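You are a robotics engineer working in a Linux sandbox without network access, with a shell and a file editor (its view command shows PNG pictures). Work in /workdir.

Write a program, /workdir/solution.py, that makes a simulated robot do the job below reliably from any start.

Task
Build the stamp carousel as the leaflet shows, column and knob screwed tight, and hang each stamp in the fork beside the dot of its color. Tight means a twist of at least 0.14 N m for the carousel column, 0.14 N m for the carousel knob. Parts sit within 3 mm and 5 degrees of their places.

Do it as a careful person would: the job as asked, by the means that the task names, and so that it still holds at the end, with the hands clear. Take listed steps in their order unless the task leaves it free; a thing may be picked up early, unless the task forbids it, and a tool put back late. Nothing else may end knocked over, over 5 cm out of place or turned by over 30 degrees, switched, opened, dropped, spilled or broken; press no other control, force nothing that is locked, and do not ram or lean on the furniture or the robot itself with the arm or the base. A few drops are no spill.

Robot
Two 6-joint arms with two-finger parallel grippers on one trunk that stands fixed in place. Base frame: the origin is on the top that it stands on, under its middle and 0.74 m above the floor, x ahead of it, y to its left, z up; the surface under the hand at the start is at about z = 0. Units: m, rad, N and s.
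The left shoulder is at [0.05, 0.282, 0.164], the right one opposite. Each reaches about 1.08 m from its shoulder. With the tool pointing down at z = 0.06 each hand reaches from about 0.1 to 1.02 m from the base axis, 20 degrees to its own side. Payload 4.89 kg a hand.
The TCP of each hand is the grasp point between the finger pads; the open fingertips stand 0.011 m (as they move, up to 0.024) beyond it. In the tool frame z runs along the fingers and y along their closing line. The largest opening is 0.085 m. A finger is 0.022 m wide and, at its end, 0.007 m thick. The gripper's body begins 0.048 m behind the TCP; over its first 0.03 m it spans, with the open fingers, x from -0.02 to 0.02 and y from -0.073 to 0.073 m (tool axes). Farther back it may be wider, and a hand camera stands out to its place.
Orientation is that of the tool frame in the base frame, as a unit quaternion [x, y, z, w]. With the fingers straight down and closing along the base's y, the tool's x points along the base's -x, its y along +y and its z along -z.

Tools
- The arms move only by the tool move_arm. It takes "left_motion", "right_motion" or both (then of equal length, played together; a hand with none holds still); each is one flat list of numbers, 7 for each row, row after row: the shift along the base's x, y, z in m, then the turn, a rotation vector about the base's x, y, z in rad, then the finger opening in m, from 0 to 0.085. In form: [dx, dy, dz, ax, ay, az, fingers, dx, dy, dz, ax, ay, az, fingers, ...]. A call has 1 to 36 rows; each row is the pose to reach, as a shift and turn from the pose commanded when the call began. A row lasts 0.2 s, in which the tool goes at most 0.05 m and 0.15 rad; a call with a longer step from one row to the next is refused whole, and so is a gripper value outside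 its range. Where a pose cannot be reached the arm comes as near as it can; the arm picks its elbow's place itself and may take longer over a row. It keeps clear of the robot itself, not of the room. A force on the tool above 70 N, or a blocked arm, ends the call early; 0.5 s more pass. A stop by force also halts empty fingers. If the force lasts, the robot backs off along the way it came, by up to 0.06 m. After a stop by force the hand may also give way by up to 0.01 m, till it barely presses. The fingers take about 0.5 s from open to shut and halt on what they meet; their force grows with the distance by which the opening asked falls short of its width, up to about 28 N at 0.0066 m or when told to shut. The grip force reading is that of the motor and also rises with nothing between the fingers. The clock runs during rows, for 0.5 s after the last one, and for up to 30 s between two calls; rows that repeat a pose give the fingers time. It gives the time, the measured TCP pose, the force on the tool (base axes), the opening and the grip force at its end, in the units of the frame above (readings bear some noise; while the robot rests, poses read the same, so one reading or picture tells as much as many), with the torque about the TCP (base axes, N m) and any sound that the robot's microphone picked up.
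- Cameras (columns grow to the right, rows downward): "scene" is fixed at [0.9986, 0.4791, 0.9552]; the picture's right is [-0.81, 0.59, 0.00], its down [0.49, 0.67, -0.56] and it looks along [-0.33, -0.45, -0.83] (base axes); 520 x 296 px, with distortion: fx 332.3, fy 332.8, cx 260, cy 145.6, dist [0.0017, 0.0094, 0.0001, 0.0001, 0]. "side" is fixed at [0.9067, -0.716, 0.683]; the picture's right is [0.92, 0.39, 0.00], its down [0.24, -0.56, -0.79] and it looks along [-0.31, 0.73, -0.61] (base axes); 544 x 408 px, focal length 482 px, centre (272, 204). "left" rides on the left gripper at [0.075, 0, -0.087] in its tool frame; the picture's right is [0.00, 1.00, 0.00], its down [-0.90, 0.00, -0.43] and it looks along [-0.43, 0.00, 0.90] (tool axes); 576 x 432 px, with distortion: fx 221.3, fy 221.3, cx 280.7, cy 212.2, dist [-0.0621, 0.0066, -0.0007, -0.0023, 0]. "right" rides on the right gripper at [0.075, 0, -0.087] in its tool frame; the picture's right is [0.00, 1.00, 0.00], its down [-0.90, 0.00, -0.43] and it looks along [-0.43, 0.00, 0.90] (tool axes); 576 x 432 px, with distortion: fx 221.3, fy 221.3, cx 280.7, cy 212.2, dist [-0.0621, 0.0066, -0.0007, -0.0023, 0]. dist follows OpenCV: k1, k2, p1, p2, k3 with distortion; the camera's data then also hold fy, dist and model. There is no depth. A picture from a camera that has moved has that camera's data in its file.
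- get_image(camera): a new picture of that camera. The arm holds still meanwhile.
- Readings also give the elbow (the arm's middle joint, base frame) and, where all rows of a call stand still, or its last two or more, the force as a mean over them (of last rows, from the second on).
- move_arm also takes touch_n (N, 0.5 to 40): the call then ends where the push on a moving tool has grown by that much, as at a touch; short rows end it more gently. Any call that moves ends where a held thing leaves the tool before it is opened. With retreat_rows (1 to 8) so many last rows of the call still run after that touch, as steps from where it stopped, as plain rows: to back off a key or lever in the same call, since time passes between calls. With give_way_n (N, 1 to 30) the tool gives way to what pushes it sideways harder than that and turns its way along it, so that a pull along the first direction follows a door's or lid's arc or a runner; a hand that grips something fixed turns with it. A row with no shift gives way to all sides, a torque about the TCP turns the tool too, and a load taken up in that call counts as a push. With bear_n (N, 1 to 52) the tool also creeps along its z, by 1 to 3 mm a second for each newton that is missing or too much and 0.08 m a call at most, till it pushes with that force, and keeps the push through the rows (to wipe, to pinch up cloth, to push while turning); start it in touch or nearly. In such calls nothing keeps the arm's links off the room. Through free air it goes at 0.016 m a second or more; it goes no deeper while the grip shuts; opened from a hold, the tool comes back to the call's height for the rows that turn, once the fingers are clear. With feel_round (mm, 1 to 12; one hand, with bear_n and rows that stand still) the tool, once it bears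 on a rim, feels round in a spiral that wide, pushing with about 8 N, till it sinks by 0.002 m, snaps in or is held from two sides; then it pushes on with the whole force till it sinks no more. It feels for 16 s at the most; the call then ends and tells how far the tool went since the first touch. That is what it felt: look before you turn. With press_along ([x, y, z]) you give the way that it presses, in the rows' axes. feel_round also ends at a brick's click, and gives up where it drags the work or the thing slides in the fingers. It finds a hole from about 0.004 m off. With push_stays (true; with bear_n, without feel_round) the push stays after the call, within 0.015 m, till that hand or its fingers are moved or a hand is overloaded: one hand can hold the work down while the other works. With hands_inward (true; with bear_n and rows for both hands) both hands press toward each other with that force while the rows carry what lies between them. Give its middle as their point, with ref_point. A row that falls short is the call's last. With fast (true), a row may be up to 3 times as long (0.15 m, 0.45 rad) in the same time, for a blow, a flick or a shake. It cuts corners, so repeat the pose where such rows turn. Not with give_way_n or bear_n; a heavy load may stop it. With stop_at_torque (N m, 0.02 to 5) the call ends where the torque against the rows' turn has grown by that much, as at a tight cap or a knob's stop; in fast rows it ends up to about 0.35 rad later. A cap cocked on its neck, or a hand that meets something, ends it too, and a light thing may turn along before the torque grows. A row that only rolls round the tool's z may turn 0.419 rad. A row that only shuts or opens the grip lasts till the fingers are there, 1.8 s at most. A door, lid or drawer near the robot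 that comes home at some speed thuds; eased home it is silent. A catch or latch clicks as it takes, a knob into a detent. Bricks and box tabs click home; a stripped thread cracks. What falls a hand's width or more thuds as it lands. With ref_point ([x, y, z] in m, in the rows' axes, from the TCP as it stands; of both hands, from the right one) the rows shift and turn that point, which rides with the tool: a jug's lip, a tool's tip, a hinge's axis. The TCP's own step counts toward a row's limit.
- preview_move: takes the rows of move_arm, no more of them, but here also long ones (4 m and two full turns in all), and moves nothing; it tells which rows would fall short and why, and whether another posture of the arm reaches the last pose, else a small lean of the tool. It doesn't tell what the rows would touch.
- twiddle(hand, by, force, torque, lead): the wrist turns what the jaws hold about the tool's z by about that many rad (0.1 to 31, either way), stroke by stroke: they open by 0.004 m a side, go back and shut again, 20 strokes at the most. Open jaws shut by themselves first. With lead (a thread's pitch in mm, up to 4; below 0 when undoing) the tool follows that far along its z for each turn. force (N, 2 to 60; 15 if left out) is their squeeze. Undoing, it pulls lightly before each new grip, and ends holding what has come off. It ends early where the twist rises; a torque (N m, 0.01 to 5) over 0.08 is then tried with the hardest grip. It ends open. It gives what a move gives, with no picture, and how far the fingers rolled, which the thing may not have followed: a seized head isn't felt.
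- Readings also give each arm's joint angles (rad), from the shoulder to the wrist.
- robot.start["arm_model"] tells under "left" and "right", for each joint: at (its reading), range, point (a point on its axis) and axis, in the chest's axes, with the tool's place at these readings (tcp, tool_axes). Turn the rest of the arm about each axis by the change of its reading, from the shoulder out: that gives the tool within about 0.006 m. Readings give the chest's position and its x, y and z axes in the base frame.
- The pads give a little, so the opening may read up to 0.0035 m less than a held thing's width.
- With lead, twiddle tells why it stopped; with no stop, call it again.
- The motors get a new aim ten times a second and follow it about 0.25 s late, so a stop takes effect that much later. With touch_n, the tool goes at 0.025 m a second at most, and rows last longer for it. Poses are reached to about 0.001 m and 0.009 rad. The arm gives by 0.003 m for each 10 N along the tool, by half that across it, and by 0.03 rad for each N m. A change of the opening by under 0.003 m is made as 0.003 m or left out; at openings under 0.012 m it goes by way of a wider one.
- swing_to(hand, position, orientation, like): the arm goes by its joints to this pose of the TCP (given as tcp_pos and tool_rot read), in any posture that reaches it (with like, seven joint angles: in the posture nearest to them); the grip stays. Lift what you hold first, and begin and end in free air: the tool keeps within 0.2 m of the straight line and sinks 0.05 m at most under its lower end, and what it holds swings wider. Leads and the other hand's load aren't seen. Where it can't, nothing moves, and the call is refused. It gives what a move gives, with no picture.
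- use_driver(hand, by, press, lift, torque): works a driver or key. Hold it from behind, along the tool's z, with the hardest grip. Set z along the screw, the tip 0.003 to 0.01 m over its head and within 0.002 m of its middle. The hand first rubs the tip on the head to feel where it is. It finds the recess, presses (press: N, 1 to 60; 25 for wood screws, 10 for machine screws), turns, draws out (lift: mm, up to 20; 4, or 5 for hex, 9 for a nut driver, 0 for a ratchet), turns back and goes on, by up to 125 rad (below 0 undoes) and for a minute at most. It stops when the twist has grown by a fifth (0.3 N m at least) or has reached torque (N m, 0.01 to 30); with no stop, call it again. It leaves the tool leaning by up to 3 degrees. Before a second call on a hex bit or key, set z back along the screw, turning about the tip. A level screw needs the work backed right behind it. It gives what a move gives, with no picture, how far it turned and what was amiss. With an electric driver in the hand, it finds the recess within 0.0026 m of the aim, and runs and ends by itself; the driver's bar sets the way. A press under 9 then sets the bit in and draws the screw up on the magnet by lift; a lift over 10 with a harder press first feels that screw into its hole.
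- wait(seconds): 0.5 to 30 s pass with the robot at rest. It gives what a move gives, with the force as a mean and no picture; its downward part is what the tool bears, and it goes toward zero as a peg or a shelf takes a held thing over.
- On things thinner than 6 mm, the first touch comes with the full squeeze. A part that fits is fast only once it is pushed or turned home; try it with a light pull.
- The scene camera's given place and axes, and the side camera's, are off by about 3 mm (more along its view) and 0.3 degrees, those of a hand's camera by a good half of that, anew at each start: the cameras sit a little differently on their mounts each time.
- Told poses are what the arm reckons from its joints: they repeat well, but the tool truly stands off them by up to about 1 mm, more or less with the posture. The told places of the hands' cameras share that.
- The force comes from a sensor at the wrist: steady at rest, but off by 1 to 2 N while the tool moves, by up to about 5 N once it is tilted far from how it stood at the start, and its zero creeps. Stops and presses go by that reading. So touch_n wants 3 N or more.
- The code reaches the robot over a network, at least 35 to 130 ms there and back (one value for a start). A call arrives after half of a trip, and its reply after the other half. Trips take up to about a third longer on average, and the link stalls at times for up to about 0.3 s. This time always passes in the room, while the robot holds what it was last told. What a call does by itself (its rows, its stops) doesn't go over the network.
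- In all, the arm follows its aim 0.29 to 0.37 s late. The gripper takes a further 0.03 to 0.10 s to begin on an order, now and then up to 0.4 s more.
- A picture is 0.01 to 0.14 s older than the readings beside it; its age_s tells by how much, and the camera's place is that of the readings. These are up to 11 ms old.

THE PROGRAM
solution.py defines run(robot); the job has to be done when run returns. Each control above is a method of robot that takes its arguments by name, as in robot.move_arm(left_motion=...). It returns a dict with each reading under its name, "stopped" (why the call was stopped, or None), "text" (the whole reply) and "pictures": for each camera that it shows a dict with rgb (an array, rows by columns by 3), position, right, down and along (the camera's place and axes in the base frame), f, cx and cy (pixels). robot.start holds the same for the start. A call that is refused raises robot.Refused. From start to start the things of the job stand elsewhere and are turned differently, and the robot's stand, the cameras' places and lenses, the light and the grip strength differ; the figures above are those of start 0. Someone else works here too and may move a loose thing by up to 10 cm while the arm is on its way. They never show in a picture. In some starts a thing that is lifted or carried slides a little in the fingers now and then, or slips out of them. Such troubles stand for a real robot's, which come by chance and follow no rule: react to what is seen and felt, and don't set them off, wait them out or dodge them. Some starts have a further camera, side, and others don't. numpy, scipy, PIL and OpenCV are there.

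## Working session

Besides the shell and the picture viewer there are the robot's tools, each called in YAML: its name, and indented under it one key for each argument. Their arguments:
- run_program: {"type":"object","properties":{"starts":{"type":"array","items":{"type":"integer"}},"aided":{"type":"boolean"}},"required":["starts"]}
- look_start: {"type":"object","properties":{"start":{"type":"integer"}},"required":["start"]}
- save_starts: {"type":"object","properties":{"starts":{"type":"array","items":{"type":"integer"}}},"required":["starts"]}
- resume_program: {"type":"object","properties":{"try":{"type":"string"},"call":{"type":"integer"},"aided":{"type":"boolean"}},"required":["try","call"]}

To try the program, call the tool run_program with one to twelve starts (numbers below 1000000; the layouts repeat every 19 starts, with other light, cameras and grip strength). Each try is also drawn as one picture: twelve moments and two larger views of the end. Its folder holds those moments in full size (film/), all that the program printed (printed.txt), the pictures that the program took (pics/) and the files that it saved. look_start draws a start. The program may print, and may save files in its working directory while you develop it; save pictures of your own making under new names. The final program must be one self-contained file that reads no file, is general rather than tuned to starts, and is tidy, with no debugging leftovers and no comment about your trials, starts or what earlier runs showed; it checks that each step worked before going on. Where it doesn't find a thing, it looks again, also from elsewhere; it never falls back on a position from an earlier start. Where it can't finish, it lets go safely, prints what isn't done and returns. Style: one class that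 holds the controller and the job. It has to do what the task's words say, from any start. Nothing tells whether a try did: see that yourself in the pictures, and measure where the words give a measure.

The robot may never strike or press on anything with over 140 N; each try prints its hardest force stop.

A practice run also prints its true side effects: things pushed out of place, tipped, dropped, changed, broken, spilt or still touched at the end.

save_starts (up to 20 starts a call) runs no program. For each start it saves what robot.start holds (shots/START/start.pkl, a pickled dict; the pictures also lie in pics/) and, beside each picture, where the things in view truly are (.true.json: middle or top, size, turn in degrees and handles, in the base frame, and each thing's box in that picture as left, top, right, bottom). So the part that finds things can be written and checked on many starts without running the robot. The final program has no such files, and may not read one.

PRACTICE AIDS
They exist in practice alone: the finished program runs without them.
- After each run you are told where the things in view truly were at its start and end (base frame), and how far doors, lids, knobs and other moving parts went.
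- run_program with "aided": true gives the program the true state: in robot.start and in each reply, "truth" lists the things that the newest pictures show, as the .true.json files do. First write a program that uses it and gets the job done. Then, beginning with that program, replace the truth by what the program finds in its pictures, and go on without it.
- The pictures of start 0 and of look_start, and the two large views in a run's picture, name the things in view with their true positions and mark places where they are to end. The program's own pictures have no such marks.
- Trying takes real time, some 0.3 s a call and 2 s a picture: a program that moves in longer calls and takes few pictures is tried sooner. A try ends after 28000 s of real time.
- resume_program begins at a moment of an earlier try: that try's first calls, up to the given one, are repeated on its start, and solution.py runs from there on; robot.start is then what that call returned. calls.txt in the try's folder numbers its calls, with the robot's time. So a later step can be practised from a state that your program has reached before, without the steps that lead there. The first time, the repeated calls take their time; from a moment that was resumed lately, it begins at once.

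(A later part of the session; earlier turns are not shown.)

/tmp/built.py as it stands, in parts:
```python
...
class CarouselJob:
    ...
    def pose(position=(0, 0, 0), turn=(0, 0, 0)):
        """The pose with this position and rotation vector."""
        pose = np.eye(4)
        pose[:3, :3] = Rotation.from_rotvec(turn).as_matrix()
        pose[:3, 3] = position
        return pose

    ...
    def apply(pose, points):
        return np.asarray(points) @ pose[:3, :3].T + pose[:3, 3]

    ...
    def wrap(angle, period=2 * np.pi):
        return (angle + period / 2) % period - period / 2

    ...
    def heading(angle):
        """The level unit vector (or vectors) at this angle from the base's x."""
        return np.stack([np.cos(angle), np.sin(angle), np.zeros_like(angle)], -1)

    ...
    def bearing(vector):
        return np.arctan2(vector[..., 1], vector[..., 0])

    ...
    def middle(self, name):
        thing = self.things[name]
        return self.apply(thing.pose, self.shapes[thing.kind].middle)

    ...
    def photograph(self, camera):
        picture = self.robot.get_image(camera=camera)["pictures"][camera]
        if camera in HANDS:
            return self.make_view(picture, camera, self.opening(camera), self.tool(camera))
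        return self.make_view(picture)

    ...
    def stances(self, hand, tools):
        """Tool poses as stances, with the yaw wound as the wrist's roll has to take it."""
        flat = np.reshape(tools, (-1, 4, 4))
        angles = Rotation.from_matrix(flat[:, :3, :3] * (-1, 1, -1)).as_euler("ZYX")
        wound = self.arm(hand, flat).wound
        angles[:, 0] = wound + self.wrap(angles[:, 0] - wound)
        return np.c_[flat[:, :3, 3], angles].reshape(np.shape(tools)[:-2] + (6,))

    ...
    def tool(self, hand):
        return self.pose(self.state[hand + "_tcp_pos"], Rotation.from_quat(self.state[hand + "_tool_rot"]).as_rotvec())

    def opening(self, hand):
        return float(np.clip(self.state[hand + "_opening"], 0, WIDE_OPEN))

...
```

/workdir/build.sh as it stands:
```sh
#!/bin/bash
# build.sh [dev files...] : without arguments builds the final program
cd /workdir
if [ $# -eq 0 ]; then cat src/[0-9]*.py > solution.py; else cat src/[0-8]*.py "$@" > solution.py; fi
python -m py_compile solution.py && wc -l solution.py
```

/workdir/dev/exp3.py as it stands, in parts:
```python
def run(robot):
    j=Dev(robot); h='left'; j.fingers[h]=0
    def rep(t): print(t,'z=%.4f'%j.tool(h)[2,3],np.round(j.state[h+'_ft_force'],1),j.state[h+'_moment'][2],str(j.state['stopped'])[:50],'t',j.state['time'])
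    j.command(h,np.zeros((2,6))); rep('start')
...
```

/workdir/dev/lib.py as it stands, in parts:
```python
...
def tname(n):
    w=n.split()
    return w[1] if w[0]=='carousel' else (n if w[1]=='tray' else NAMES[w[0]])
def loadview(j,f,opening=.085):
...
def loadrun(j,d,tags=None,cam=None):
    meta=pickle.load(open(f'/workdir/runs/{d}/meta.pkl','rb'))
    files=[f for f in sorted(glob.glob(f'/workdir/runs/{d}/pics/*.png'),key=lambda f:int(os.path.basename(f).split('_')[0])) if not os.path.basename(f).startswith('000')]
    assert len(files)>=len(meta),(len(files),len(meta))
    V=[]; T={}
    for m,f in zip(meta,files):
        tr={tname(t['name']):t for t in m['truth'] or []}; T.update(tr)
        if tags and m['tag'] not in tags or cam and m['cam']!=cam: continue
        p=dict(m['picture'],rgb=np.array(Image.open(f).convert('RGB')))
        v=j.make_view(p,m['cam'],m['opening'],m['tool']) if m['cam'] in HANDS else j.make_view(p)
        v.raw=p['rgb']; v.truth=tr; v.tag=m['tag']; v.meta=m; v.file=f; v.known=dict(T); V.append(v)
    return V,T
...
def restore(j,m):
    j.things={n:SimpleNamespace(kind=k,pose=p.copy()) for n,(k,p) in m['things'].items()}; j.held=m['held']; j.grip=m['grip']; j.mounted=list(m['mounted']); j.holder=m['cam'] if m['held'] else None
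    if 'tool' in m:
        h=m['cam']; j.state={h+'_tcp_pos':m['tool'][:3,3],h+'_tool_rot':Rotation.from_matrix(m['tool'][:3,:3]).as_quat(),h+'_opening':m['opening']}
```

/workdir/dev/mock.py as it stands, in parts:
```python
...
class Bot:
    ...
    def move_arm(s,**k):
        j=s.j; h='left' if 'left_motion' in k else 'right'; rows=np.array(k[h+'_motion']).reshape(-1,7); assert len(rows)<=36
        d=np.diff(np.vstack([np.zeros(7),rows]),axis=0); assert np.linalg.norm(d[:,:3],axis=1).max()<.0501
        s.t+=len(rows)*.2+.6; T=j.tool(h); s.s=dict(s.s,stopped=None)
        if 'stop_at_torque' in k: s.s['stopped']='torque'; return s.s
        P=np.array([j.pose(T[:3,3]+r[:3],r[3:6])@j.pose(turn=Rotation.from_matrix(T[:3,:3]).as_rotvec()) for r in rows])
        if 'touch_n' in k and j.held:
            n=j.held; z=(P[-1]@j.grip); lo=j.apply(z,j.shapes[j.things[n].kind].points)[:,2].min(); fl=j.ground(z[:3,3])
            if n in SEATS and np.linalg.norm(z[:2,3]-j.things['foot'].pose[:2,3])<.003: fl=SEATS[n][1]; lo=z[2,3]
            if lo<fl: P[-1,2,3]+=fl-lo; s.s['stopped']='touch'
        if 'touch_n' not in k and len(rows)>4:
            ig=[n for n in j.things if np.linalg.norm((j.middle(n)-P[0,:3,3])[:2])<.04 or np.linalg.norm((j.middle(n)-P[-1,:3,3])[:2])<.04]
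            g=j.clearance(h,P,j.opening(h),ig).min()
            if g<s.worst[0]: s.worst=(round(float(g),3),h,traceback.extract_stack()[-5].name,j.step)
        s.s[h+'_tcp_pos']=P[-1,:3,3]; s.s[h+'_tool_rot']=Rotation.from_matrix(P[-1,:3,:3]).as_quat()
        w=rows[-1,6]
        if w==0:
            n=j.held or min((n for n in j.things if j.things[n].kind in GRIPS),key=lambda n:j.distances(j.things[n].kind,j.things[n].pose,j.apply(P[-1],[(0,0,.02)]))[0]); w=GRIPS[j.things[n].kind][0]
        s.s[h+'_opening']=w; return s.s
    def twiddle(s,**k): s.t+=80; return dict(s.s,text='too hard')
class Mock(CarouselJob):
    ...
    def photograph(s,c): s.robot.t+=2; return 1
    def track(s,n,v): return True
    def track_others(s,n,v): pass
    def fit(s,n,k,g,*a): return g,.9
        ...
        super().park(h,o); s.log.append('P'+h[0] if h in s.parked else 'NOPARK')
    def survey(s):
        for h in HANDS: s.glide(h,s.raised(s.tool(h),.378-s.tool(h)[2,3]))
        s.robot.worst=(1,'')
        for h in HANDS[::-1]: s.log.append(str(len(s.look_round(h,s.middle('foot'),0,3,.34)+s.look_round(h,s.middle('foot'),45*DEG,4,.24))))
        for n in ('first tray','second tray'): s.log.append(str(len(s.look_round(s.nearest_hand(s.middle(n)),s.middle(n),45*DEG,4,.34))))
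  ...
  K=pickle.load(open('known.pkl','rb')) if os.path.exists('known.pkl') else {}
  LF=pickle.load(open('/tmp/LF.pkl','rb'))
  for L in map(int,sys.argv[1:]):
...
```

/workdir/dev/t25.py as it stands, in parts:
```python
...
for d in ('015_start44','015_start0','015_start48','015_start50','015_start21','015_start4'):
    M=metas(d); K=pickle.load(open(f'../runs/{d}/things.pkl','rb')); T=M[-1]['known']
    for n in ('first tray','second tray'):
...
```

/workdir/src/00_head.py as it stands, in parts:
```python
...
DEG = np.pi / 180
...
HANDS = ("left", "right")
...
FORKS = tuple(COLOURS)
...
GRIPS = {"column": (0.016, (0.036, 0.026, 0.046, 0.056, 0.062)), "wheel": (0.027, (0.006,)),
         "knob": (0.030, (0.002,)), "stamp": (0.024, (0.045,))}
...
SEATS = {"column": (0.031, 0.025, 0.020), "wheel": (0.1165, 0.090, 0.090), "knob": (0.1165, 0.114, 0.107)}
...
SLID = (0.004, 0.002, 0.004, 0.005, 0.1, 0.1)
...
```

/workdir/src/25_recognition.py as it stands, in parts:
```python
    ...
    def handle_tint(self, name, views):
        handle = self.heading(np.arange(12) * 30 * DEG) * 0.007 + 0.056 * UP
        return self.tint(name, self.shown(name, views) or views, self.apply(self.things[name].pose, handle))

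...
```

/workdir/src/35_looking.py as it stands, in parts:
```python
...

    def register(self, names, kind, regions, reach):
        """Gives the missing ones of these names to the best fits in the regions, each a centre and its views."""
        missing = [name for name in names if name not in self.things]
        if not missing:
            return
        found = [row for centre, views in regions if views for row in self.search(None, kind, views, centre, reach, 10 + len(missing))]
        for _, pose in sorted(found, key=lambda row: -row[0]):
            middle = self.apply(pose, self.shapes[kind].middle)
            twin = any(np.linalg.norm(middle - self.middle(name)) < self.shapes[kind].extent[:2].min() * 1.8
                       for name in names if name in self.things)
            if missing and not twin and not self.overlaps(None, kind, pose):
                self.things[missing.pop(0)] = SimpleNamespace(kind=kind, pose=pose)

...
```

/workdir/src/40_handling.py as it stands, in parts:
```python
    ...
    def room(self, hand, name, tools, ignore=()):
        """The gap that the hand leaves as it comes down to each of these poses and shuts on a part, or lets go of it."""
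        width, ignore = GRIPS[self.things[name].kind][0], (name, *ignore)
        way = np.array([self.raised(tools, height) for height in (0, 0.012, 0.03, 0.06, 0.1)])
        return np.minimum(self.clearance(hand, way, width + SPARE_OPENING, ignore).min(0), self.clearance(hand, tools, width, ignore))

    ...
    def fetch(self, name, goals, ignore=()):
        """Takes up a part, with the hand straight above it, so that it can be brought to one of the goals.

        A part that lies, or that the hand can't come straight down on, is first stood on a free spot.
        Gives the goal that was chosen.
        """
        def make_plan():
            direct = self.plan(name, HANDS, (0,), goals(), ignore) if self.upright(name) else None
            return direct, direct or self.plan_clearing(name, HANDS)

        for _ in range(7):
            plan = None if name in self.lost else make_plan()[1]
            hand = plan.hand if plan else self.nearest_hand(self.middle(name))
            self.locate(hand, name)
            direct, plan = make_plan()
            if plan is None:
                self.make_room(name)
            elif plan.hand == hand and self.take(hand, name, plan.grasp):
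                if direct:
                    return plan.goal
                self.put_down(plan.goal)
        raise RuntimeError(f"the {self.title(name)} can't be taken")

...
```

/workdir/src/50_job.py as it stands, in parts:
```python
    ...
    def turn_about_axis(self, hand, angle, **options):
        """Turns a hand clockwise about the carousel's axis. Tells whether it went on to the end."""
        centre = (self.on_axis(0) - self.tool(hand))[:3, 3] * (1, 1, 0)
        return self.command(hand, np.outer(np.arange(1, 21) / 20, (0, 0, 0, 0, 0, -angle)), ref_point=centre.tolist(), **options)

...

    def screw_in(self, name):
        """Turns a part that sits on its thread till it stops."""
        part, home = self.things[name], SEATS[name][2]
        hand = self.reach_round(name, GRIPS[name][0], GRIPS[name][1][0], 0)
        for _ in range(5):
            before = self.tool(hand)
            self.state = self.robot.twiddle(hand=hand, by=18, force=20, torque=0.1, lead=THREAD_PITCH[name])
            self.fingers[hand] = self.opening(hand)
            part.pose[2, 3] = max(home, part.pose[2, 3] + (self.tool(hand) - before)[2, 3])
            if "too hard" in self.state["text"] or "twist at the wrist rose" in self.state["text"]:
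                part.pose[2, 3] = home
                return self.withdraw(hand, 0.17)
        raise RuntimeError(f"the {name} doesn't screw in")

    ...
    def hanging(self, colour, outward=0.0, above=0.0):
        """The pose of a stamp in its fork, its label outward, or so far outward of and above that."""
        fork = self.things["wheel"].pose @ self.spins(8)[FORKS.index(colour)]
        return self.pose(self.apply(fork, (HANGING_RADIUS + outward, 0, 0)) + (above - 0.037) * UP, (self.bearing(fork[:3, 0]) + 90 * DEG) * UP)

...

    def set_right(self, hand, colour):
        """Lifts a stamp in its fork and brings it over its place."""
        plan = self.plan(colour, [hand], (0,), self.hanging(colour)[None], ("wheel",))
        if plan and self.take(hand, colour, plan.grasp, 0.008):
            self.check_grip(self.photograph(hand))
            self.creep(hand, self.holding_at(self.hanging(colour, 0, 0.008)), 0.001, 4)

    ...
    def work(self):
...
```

```bash
cd /workdir && cat > dev/hooks.py <<'E'


import pickle, time, copy, traceback, re
NAMES=dict(paid='red',copy='blue',draft='yellow',posted='green',entered='white',overdue='orange',filed='purple',void='black')
def tname(n):
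    w=n.split()
    return w[1] if w[0]=='carousel' else (n if len(w)<2 or w[1]=='tray' else NAMES.get(w[0],n))
class Spy:
    def __init__(s,robot): s.r=robot; s.start=robot.start; s.Refused=robot.Refused; s.n=0; s.T={}; s.f=open('log.txt','a'); s.t=0; s.fresh={}; s.inhand=None; s.P=[]
    def log(s,*a): print(f'[{s.n} {s.t:.0f}]',*a,file=s.f,flush=True)
    def watch(s,r):
        j=s.j; now={tname(t['name']):t for t in r.get('truth') or []}
        for n,t in now.items():
            o=s.T.get(n)
            if n==j.held:
                h=j.holder; T=j.pose(r[h+'_tcp_pos'],Rotation.from_quat(r[h+'_tool_rot']).as_rotvec()); c=(t['centre']-T[:3,3])@T[:3,:3]*1000
                if s.inhand is None or s.inhand[0]!=n or np.linalg.norm(c-s.inhand[1])>2.5:
                    if s.inhand and s.inhand[0]==n: s.log('  SLID',n,s.inhand[1].round(1),'->',c.round(1),'tilt',t['tilt'],'open',r[h+'_opening'])
                    s.inhand=(n,c)
            elif o and not (s.inhand and s.inhand[0]==n) and (np.linalg.norm(np.subtract(t['centre'],o['centre']))>(.012 if n in FORKS and n in j.mounted or n in SEATS and n in j.mounted else .004) or abs(t['tilt']-o['tilt'])>10):
                s.log('  MOVED',n,o['centre'],'->',t['centre'],'yaw',o['yaw'],t['yaw'],'tilt',t['tilt'])
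        if s.inhand and s.inhand[0]!=j.held and s.inhand[0] in now: s.inhand=None
        s.T.update(now); s.fresh=now
    def __getattr__(s,k):
        def call(**kw):
            r=getattr(s.r,k)(**kw); s.n+=1; s.t=r.get('time',s.t); s.watch(r)
            o={a:b for a,b in kw.items() if 'motion' not in a and a!='ref_point'}
            if k!='get_image' and (r.get('stopped') or set(o)-{'touch_n'} or 'sound' in r['text'].lower() or 'reach' in r['text'] or 'hear' in r['text']):
                h=kw.get('hand') or ('left' if 'left_motion' in kw else 'right')
                extra=' '.join(l for l in r['text'].split('\n') if not l.startswith(('left_','right_','time','chest','truth')))
                extra=re.sub('joints allow a turn.*','',extra)
                s.log('   ',k,h[0],o,'z=%.4f'%r[h+'_tcp_pos'][2],'F',np.round(r[h+'_ft_force'],1),'Mz',r[h+'_moment'][2],'w',r[h+'_opening'],'|',extra[:330])
            return r
        return call
class Dev(CarouselJob):
    def __init__(s,robot):
        super().__init__(Spy(robot)); s.meta=[]; s.log=s.robot.log; s.robot.j=s
    def photograph(s,cam):
        v=super().photograph(cam)
        m=dict(cam=cam,call=s.robot.n,tag=[f.name for f in traceback.extract_stack() if f.name in vars(CarouselJob)][1:],truth=s.robot.fresh,held=s.held,grip=s.grip,mounted=list(s.mounted),lost=set(s.lost),tints=dict(s.tints),mount_error=dict(s.mount_error),
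               things={n:(t.kind,t.pose.copy()) for n,t in s.things.items()},told=v.told,camera=v.camera,focal=v.focal,centre=v.centre,dist=v.dist)
        if cam in HANDS: m.update(tool=s.tool(cam),opening=s.opening(cam))
        with open('meta.pkl','ab') as f: pickle.dump(m,f)
        return v
    def err(s,n):
        t=s.robot.fresh.get(n) or s.robot.T.get(n)
        if not t or n not in s.things: return ''
        P=s.things[n].pose; d=(s.middle(n)-t['centre'])*1000; o=f'{n} d=({d[0]:.1f},{d[1]:.1f}'
        o+=f',z{(P[2,3]-t["foot_top_z"][0])*1000:.1f})' if t['tilt']<10 else f',{d[2]:.1f})'
        if s.things[n].kind in('stamp','wheel'): o+=f' yaw{s.wrap(s.bearing(P[:3,0])-t["yaw"]*DEG)/DEG:.1f}'
        return o+f' tilt{np.degrees(np.arccos(min(1,P[2,2]))):.1f}/{t["tilt"]}'+('' if n in s.robot.fresh else ' OLD')
    def fit(s,*a,**k):
        r=super().fit(*a,**k); s.scores=getattr(s,'scores',[])+[r[1]]; return r
    def settle(s,*a,**k):
        r=super().settle(*a,**k); s.ss=getattr(s,'ss',[])+[r[1]]; return r
    def track(s,n,v,*a):
        s.ss=[]; b=s.middle(n); r=super().track(n,v,*a); mv=np.linalg.norm(s.middle(n)-b)*1000
        if len(s.ss)>1 or mv>3 or not r or traceback.extract_stack()[-2].name!='track_others':
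            s.log('  track',n,r,len(v),f'{s.ss[0]:.2f}',np.round(sorted(s.ss[1:])[::-1][:2],2) if s.ss[1:] else '',f'mv{mv:.1f}',s.err(n))
        return r
    def track_others(s,n,v):
        b=set(s.lost); super().track_others(n,v)
        for o in s.lost-b: s.log('  LOST',o,s.err(o))
    def has_its_colour(s,n,v):
        t=s.handle_tint(n,v); d={c:np.linalg.norm(t-s.tints[c]) for c in FORKS}; own=d.pop(n); r=super().has_its_colour(n,v)
        if not r or own>min(d.values()): s.log('  COLOUR',n,r,round(own,2),round(min(d.values()),2))
        return r
    def check_grip(s,v):
        s.scores=[]; g=s.grip; super().check_grip(v); D=s.grip@np.linalg.inv(g)
        s.log('  grip',np.round(s.scores[:1]+sorted(s.scores[1:])[-1:],2),((s.grip-g)[:3,3]*1000).round(1),(Rotation.from_matrix(D[:3,:3]).as_rotvec()/DEG).round(1),s.err(s.held))
    def register(s,names,*a):
        s.ss=[]; super().register(names,*a); s.log('  register',a[0],np.round(sorted(s.ss)[::-1][:len(names)+2],2))
    def calibrate(s,h,v):
        super().calibrate(h,v); e=s.mount_error[h]; s.log('  calib',h,len(v),(e[:3,3]*1000).round(1),(Rotation.from_matrix(e[:3,:3]).as_rotvec()/DEG).round(2),s.err('foot'))
    def take(s,h,n,g,*a):
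        s.log('take',h,n,(s.stances(h,g)[3:5]/DEG).round(),'room',s.room(h,n,g[None])[0].round(4)); s.scores=[]; r=super().take(h,n,g,*a); s.log('  took',r,np.round(s.scores,2),s.opening(h)); return r
    def thread_holds(s):
        z=s.things[s.held].pose[2,3]; e=s.err(s.held); r=super().thread_holds(); s.log('  thread',r,f'z={z:.4f} -> {s.things[s.held].pose[2,3]:.4f}',e); return r
    def hangs_well(s,c,lee):
        r=super().hangs_well(c,lee); W=s.hanging(c,-.0005); o=(s.middle(c)-s.apply(W,s.shapes['stamp'].middle))@W[:3,:3]*1000; tw=s.wrap(s.bearing(s.things[c].pose[:3,0])-s.bearing(W[:3,0]))/DEG
        x=''; t,w=s.robot.T.get(c),s.robot.T.get('wheel')
        if t and w:
            d=np.subtract(t['centre'],w['centre']); a=(w['yaw']+45*FORKS.index(c))*DEG
            x=f'TRUE out {d@s.heading(a)*1000-66:.1f} side {d@s.heading(a+90*DEG)*1000:.1f} z {t["centre"][2]} yaw {s.wrap(t["yaw"]*DEG-a-90*DEG)/DEG:.1f} tilt {t["tilt"]}'
        s.log('  HANGS' if r else '  AMISS',c,f'out {-o[1]:.1f} side {o[0]:.1f} up {o[2]:.1f} yaw {tw:.1f} tilt {np.degrees(np.arccos(min(1,s.things[c].pose[2,2]))):.1f}',x); return r
    def persevere(s,step,*a):
        def logged(*a):
            s.log('STEP',step.__name__,*a)
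            try: step(*a)
            except Exception as e: s.log('SETBACK',repr(e)); raise
        r=super().persevere(logged,*a)
        if step.__name__=='survey':
            s.log('  ','; '.join(s.err(n) for n in s.things)); pickle.dump({n:(t.kind,t.pose) for n,t in s.things.items()},open('things.pkl','wb'))
        return r
    def recover(s):
        s.log('recover')
        try: super().recover()
        except Exception as e: s.log('SETBACK in recover',repr(e)); raise
for _n in ('seek','put_down','make_room','screw_in','tighten','set_right'):
    def _w(_n=_n):
        def f(s,*a): s.log(_n,*[x for x in a if isinstance(x,str)]); return getattr(CarouselJob,_n)(s,*a)
        return f
    setattr(Dev,_n,_w())
def run(robot):
    j=Dev(robot); t0=time.process_time()
    try: j.work()
    except Exception: j.log(traceback.format_exc()); print(traceback.format_exc()[-300:])
    j.log('END cpu',round(time.process_time()-t0))
E
cp /tmp/LF.pkl dev/LF.pkl
python - <<'E'
f='/workdir/dev/mock.py'; s=open(f).read()
s=s.replace("'/tmp/LF.pkl'","'/workdir/dev/LF.pkl'")
s=s.replace("def track(s,n,v): return True","def track(s,n,v,*a): return True\n    def has_its_colour(s,n,v): return True\n    def thread_holds(s): return True")
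s=s.replace("    def survey(s):\n","    def survey(s):\n        s.tints={1:1}\n")
open(f,'w').write(s)
f='/workdir/dev/lib.py'; s=open(f).read()
s=s.replace("j.holder=m['cam'] if m['held'] else None","j.holder=m['cam'] if m['held'] else None; j.lost=set(m.get('lost',())); j.tints=m.get('tints',{})")
open(f,'w').write(s)
E
cd dev && (timeout 550 python mock.py 0 1 2 3 4 5 6 7 8 9 > /tmp/a.txt 2>&1 & timeout 550 python mock.py 14 10 11 12 13 15 16 17 18 > /tmp/b.txt 2>&1; wait; cat /tmp/a.txt /tmp/b.txt | grep -v "^The carousel is built" | sed 's/ P[lr]//g' | cut -c1-330)
```

```text
Setback: the column doesn't get tight.
Setback: the column doesn't get tight.
Setback: the column doesn't get tight.
Setback: the column doesn't get tight.
Setback: the column doesn't get tight.
Setback: the column doesn't get tight.
Setback: the column doesn't get tight.
Not done: mounting the column, mounting the wheel, mounting the knob, hanging the red stamp, hanging the yellow stamp, hanging the white stamp, hanging the purple stamp, hanging the blue stamp, hanging the green stamp, hanging the orange stamp, hanging the black stamp, the last check.
0 7 7 4 4 col:l45 col:l | worst (0.02, 'left', '<genexpr>', '') t=1465 cpu=8
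Setback: the column doesn't get tight.
Setback: the column doesn't get tight.
Setback: the column doesn't get tight.
Setback: the column doesn't get tight.
Setback: the column doesn't get tight.
Setback: the column doesn't get tight.
Setback: the column doesn't get tight.
Not done: mounting the column, mounting the wheel, mounting the knob, hanging the red stamp, hanging the yellow stamp, hanging the white stamp, hanging the purple stamp, hanging the blue stamp, hanging the green stamp, hanging the orange stamp, hanging the black stamp, the last check.
1 7 7 4 4 col:l38 col:l | worst (0.023, 'right', '<genexpr>', '') t=1471 cpu=8
Setback: the column doesn't get tight.
Setback: the column doesn't get tight.
Setback: the column doesn't get tight.
Setback: the column doesn't get tight.
Setback: the column doesn't get tight.
Setback: the column doesn't get tight.
Setback: the column doesn't get tight.
Not done: mounting the column, mounting the wheel, mounting the knob, hanging the red stamp, hanging the yellow stamp, hanging the white stamp, hanging the purple stamp, hanging the blue stamp, hanging the green stamp, hanging the orange stamp, hanging the black stamp, the last check.
2 7 7 4 4 col:l | worst (0.014, 'right', '<genexpr>', '') t=1419 cpu=6
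Setback: the column doesn't get tight.
Setback: the column doesn't get tight.
Setback: the column doesn't get tight.
Setback: the column doesn't get tight.
Setback: the column doesn't get tight.
Setback: the column doesn't get tight.
Setback: the column doesn't get tight.
Not done: mounting the column, mounting the wheel, mounting the knob, hanging the red stamp, hanging the yellow stamp, hanging the white stamp, hanging the purple stamp, hanging the blue stamp, hanging the green stamp, hanging the orange stamp, hanging the black stamp, the last check.
3 7 7 4 4 col:l col:r45 col:r | worst (0.016, 'left', 'put_down', 'column') t=1532 cpu=11
Setback: the column doesn't get tight.
Setback: the column doesn't get tight.
Setback: the column doesn't get tight.
Setback: the column doesn't get tight.
Setback: the column doesn't get tight.
Setback: the column doesn't get tight.
Setback: the column doesn't get tight.
Not done: mounting the column, mounting the wheel, mounting the knob, hanging the red stamp, hanging the yellow stamp, hanging the white stamp, hanging the purple stamp, hanging the blue stamp, hanging the green stamp, hanging the orange stamp, hanging the black stamp, the last check.
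4 7 7 4 4 col:l | worst (0.021, 'right', '<genexpr>', '') t=1416 cpu=6
Setback: the column doesn't get tight.
Setback: the column doesn't get tight.
Setback: the column doesn't get tight.
Setback: the column doesn't get tight.
Setback: the column doesn't get tight.
Setback: the column doesn't get tight.
Setback: the column doesn't get tight.
Not done: mounting the column, mounting the wheel, mounting the knob, hanging the red stamp, hanging the yellow stamp, hanging the white stamp, hanging the purple stamp, hanging the blue stamp, hanging the green stamp, hanging the orange stamp, hanging the black stamp, the last check.
5 7 7 4 4 col:l col:r45 col:r | worst (0.016, 'left', '<genexpr>', 'column') t=1543 cpu=11
Setback: the column doesn't get tight.
Setback: the column doesn't get tight.
Setback: the column doesn't get tight.
Setback: the column doesn't get tight.
Setback: the column doesn't get tight.
Setback: the column doesn't get tight.
Setback: the column doesn't get tight.
Not done: mounting the column, mounting the wheel, mounting the knob, hanging the red stamp, hanging the yellow stamp, hanging the white stamp, hanging the purple stamp, hanging the blue stamp, hanging the green stamp, hanging the orange stamp, hanging the black stamp, the last check.
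6 7 7 4 4 col:l col:r45 col:r | worst (0.016, 'left', 'travel', 'column') t=1537 cpu=10
Setback: the column doesn't get tight.
Setback: the column doesn't get tight.
Setback: the column doesn't get tight.
Setback: the column doesn't get tight.
Setback: the column doesn't get tight.
Setback: the column doesn't get tight.
Setback: the column doesn't get tight.
Not done: mounting the column, mounting the wheel, mounting the knob, hanging the red stamp, hanging the yellow stamp, hanging the white stamp, hanging the purple stamp, hanging the blue stamp, hanging the green stamp, hanging the orange stamp, hanging the black stamp, the last check.
7 7 7 4 4 col:l38[2] col:l | worst (0.014, 'left', 'put_down', 'column') t=1467 cpu=8
Setback: the column doesn't get tight.
Setback: the column doesn't get tight.
Setback: the column doesn't get tight.
Setback: the column doesn't get tight.
Setback: the column doesn't get tight.
Setback: the column doesn't get tight.
Setback: the column doesn't get tight.
Not done: mounting the column, mounting the wheel, mounting the knob, hanging the red stamp, hanging the yellow stamp, hanging the white stamp, hanging the purple stamp, hanging the blue stamp, hanging the green stamp, hanging the orange stamp, hanging the black stamp, the last check.
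8 7 7 4 4 col:l | worst (0.04, 'left', '<genexpr>', '') t=1412 cpu=6
Setback: the column doesn't get tight.
Setback: the column doesn't get tight.
Setback: the column doesn't get tight.
Setback: the column doesn't get tight.
Setback: the column doesn't get tight.
Setback: the column doesn't get tight.
Setback: the column doesn't get tight.
Not done: mounting the column, mounting the wheel, mounting the knob, hanging the red stamp, hanging the yellow stamp, hanging the white stamp, hanging the purple stamp, hanging the blue stamp, hanging the green stamp, hanging the orange stamp, hanging the black stamp, the last check.
9 7 7 4 4 col:l38 col:l | worst (0.013, 'left', '<genexpr>', '') t=1475 cpu=8
Setback: the column doesn't get tight.
Setback: the column doesn't get tight.
Setback: the column doesn't get tight.
Setback: the column doesn't get tight.
Setback: the column doesn't get tight.
Setback: the column doesn't get tight.
Setback: the column doesn't get tight.
Not done: mounting the column, mounting the wheel, mounting the knob, hanging the red stamp, hanging the yellow stamp, hanging the white stamp, hanging the purple stamp, hanging the blue stamp, hanging the green stamp, hanging the orange stamp, hanging the black stamp, the last check.
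14 7 7 4 4 col:r col:r45 col:r | worst (0.007, 'left', 'view_of', '') t=1526 cpu=12
Setback: the column doesn't get tight.
Setback: the column doesn't get tight.
Setback: the column doesn't get tight.
Setback: the column doesn't get tight.
Setback: the column doesn't get tight.
Setback: the column doesn't get tight.
Setback: the column doesn't get tight.
Not done: mounting the column, mounting the wheel, mounting the knob, hanging the red stamp, hanging the yellow stamp, hanging the white stamp, hanging the purple stamp, hanging the blue stamp, hanging the green stamp, hanging the orange stamp, hanging the black stamp, the last check.
10 7 7 4 4 col:l col:l45 col:l | worst (0.014, 'right', '<genexpr>', '') t=1524 cpu=13
Setback: the column doesn't get tight.
Setback: the column doesn't get tight.
Setback: the column doesn't get tight.
Setback: the column doesn't get tight.
Setback: the column doesn't get tight.
Setback: the column doesn't get tight.
Setback: the column doesn't get tight.
Not done: mounting the column, mounting the wheel, mounting the knob, hanging the red stamp, hanging the yellow stamp, hanging the white stamp, hanging the purple stamp, hanging the blue stamp, hanging the green stamp, hanging the orange stamp, hanging the black stamp, the last check.
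11 7 7 4 4 col:l-20 col:r45 col:r | worst (0.007, 'left', 'travel', 'column') t=1535 cpu=11
Setback: the column doesn't get tight.
Setback: the column doesn't get tight.
Setback: the column doesn't get tight.
Setback: the column doesn't get tight.
Setback: the column doesn't get tight.
Setback: the column doesn't get tight.
Setback: the column doesn't get tight.
Not done: mounting the column, mounting the wheel, mounting the knob, hanging the red stamp, hanging the yellow stamp, hanging the white stamp, hanging the purple stamp, hanging the blue stamp, hanging the green stamp, hanging the orange stamp, hanging the black stamp, the last check.
12 7 7 4 4 col:r38[4] col:l | worst (0.007, 'left', '<genexpr>', '') t=1489 cpu=12
Setback: the column doesn't get tight.
Setback: the column doesn't get tight.
Setback: the column doesn't get tight.
Setback: the column doesn't get tight.
Setback: the column doesn't get tight.
Setback: the column doesn't get tight.
Setback: the column doesn't get tight.
Not done: mounting the column, mounting the wheel, mounting the knob, hanging the red stamp, hanging the yellow stamp, hanging the white stamp, hanging the purple stamp, hanging the blue stamp, hanging the green stamp, hanging the orange stamp, hanging the black stamp, the last check.
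13 7 7 4 4 col:l45 col:l | worst (0.008, 'right', 'view_of', '') t=1512 cpu=9
Setback: the column doesn't get tight.
Setback: the column doesn't get tight.
Setback: the column doesn't get tight.
Setback: the column doesn't get tight.
Setback: the column doesn't get tight.
Setback: the column doesn't get tight.
Setback: the column doesn't get tight.
Not done: mounting the column, mounting the wheel, mounting the knob, hanging the red stamp, hanging the yellow stamp, hanging the white stamp, hanging the purple stamp, hanging the blue stamp, hanging the green stamp, hanging the orange stamp, hanging the black stamp, the last check.
15 7 7 4 4 col:l20 col:l52 col:l | worst (0.012, 'left', 'travel', 'column') t=1521 cpu=10
Setback: the column doesn't get tight.
Setback: the column doesn't get tight.
Setback: the column doesn't get tight.
Setback: the column doesn't get tight.
Setback: the column doesn't get tight.
Setback: the column doesn't get tight.
Setback: the column doesn't get tight.
Not done: mounting the column, mounting the wheel, mounting the knob, hanging the red stamp, hanging the yellow stamp, hanging the white stamp, hanging the purple stamp, hanging the blue stamp, hanging the green stamp, hanging the orange stamp, hanging the black stamp, the last check.
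16 7 7 4 4 col:l col:r45 col:r | worst (0.015, 'left', 'view_of', '') t=1531 cpu=11
Setback: the column doesn't get tight.
Setback: the column doesn't get tight.
Setback: the column doesn't get tight.
Setback: the column doesn't get tight.
Setback: the column doesn't get tight.
Setback: the column doesn't get tight.
Setback: the column doesn't get tight.
Not done: mounting the column, mounting the wheel, mounting the knob, hanging the red stamp, hanging the yellow stamp, hanging the white stamp, hanging the purple stamp, hanging the blue stamp, hanging the green stamp, hanging the orange stamp, hanging the black stamp, the last check.
17 7 7 4 4 col:l-20 col:l45 col:l | worst (0.026, 'right', 'view_of', '') t=1523 cpu=10
Setback: the column doesn't get tight.
Setback: the column doesn't get tight.
Setback: the column doesn't get tight.
Setback: the column doesn't get tight.
Setback: the column doesn't get tight.
Setback: the column doesn't get tight.
Setback: the column doesn't get tight.
Not done: mounting the column, mounting the wheel, mounting the knob, hanging the red stamp, hanging the yellow stamp, hanging the white stamp, hanging the purple stamp, hanging the blue stamp, hanging the green stamp, hanging the orange stamp, hanging the black stamp, the last check.
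18 7 7 4 4 col:l col:r45 col:r | worst (0.02, 'left', 'travel', 'column') t=1541 cpu=15
```

```bash
cd /workdir/dev && python - <<'E'
f='/workdir/dev/mock.py'; s=open(f).read()
s=s.replace("w=GRIPS[j.things[n].kind][0]\n","w=GRIPS[j.things[n].kind][0]\n            if n=='column' and n in j.mounted: w=.028\n")
open(f,'w').write(s)
E
cat > mockall.sh <<'E'
#!/bin/bash
cd /workdir/dev
timeout 560 python mock.py ${1:-0 1 2 3 4 5 6 7 8 9} > /tmp/a.txt 2>&1 & timeout 560 python mock.py ${2:-14 10 11 12 13 15 16 17 18} > /tmp/b.txt 2>&1; wait
cat /tmp/a.txt /tmp/b.txt | grep -v "^The carousel is built" | sed 's/ P[lr]//g; s/ 7 7 4 4//' | uniq | cut -c1-260 | head -50
E
chmod +x mockall.sh; ./mockall.sh
```

```text
0 col:l45 col:l whe:r kno:l red:l yel:l whi:l pur:l blu:r gre:r ora:l bla:l | worst (0.005, 'left', 'hang', 'red') t=1213 cpu=15
1 col:l38 col:l whe:r kno:l red:l yel:l whi:l pur:l blu:r gre:r ora:l bla:l | worst (0.005, 'left', 'hang', 'red') t=1233 cpu=15
2 col:l whe:r kno:l[3] red:l yel:l whi:l pur:l blu:r gre:r ora:l bla:l | worst (0.005, 'left', 'hang', 'red') t=1172 cpu=13
3 col:l col:r45 col:r whe:r kno:l[5] red:l yel:l30 yel:l whi:l pur:l30 pur:l blu:r gre:r ora:l bla:l | worst (0.005, 'left', 'hang', 'red') t=1368 cpu=20
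4 col:l whe:r kno:l red:l yel:l whi:l pur:l blu:r gre:r ora:l bla:l | worst (0.005, 'left', 'hang', 'red') t=1171 cpu=14
5 col:l col:r45 col:r whe:r kno:l red:l yel:l whi:l pur:l blu:r gre:r ora:l bla:l | worst (0.005, 'left', 'hang', 'red') t=1294 cpu=21
6 col:l col:r45 col:r whe:r kno:l45 kno:l red:l yel:l whi:l pur:l blu:r gre:r ora:l bla:l | worst (0.005, 'left', 'hang', 'red') t=1327 cpu=20
7 col:l38[2] col:l whe:r kno:l[3] red:l yel:l whi:l pur:l blu:r gre:r ora:l bla:l | worst (0.005, 'left', 'hang', 'red') t=1234 cpu=17
8 col:l whe:r kno:l red:l yel:l whi:l pur:l blu:r gre:r ora:l bla:l | worst (0.005, 'left', 'hang', 'red') t=1172 cpu=15
9 col:l38 col:l whe:r kno:l red:l yel:l whi:l pur:l blu:r gre:r ora:l bla:l | worst (0.005, 'left', 'hang', 'red') t=1217 cpu=17
Setback: the purple stamp can't be taken.
Not done: hanging the purple stamp, hanging the blue stamp, hanging the green stamp, hanging the orange stamp, hanging the black stamp, the last check.
14 col:r col:r45 col:r whe:r kno:r-30 kno:r red:l-30 red:l yel:r45 yel:r whi:l bla:r15 bla:l bla:l bla:l bla:l bla:l bla:l bla:l bla:l bla:l bla:l bla:l bla:l bla:l bla:l bla:l bla:l bla:l bla:l bla:l bla:l bla:l bla:l bla:l bla:l bla:l bla:l bla:l bla:l bla:l
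10 col:l col:l45 col:l whe:r kno:l red:l yel:l whi:l pur:l blu:r gre:r ora:l bla:l | worst (0.005, 'left', 'hang', 'red') t=1271 cpu=26
11 col:l-20 col:r45 col:r whe:r kno:l red:l yel:l whi:l pur:l blu:r gre:r ora:l bla:l | worst (0.005, 'left', 'hang', 'yellow') t=1275 cpu=19
12 col:r38[4] col:l whe:r kno:l red:l yel:l whi:l pur:l blu:r gre:r ora:l bla:l | worst (0.005, 'left', 'hang', 'red') t=1243 cpu=27
13 col:l45 col:l whe:l kno:l-15 kno:l red:l yel:l whi:l pur:l30 pur:l blu:l gre:l ora:l bla:l | worst (0.005, 'left', 'hang', 'red') t=1337 cpu=20
15 col:l20 col:l52 col:l whe:r kno:l red:l yel:l whi:l pur:l blu:r gre:r ora:l bla:l | worst (0.005, 'left', 'hang', 'red') t=1275 cpu=17
16 col:l col:r45 col:r whe:r kno:l15 kno:l red:l yel:r45 yel:l whi:l pur:l-30 pur:l blu:r gre:r ora:l-15 ora:l bla:l30 bla:l | worst (0.005, 'left', 'hang', 'red') t=1547 cpu=27
17 col:l-20 col:l45 col:l whe:r kno:l red:l yel:l whi:l pur:l blu:r gre:r ora:l bla:l | worst (0.005, 'left', 'hang', 'red') t=1296 cpu=16
18 col:l col:r45 col:r whe:r kno:l red:l yel:l whi:l pur:l blu:r gre:r ora:l bla:l | worst (0.005, 'left', 'hang', 'red') t=1302 cpu=21
```

```bash
cd /workdir && ./build.sh dev/hooks.py
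```

```text
1559 solution.py
```

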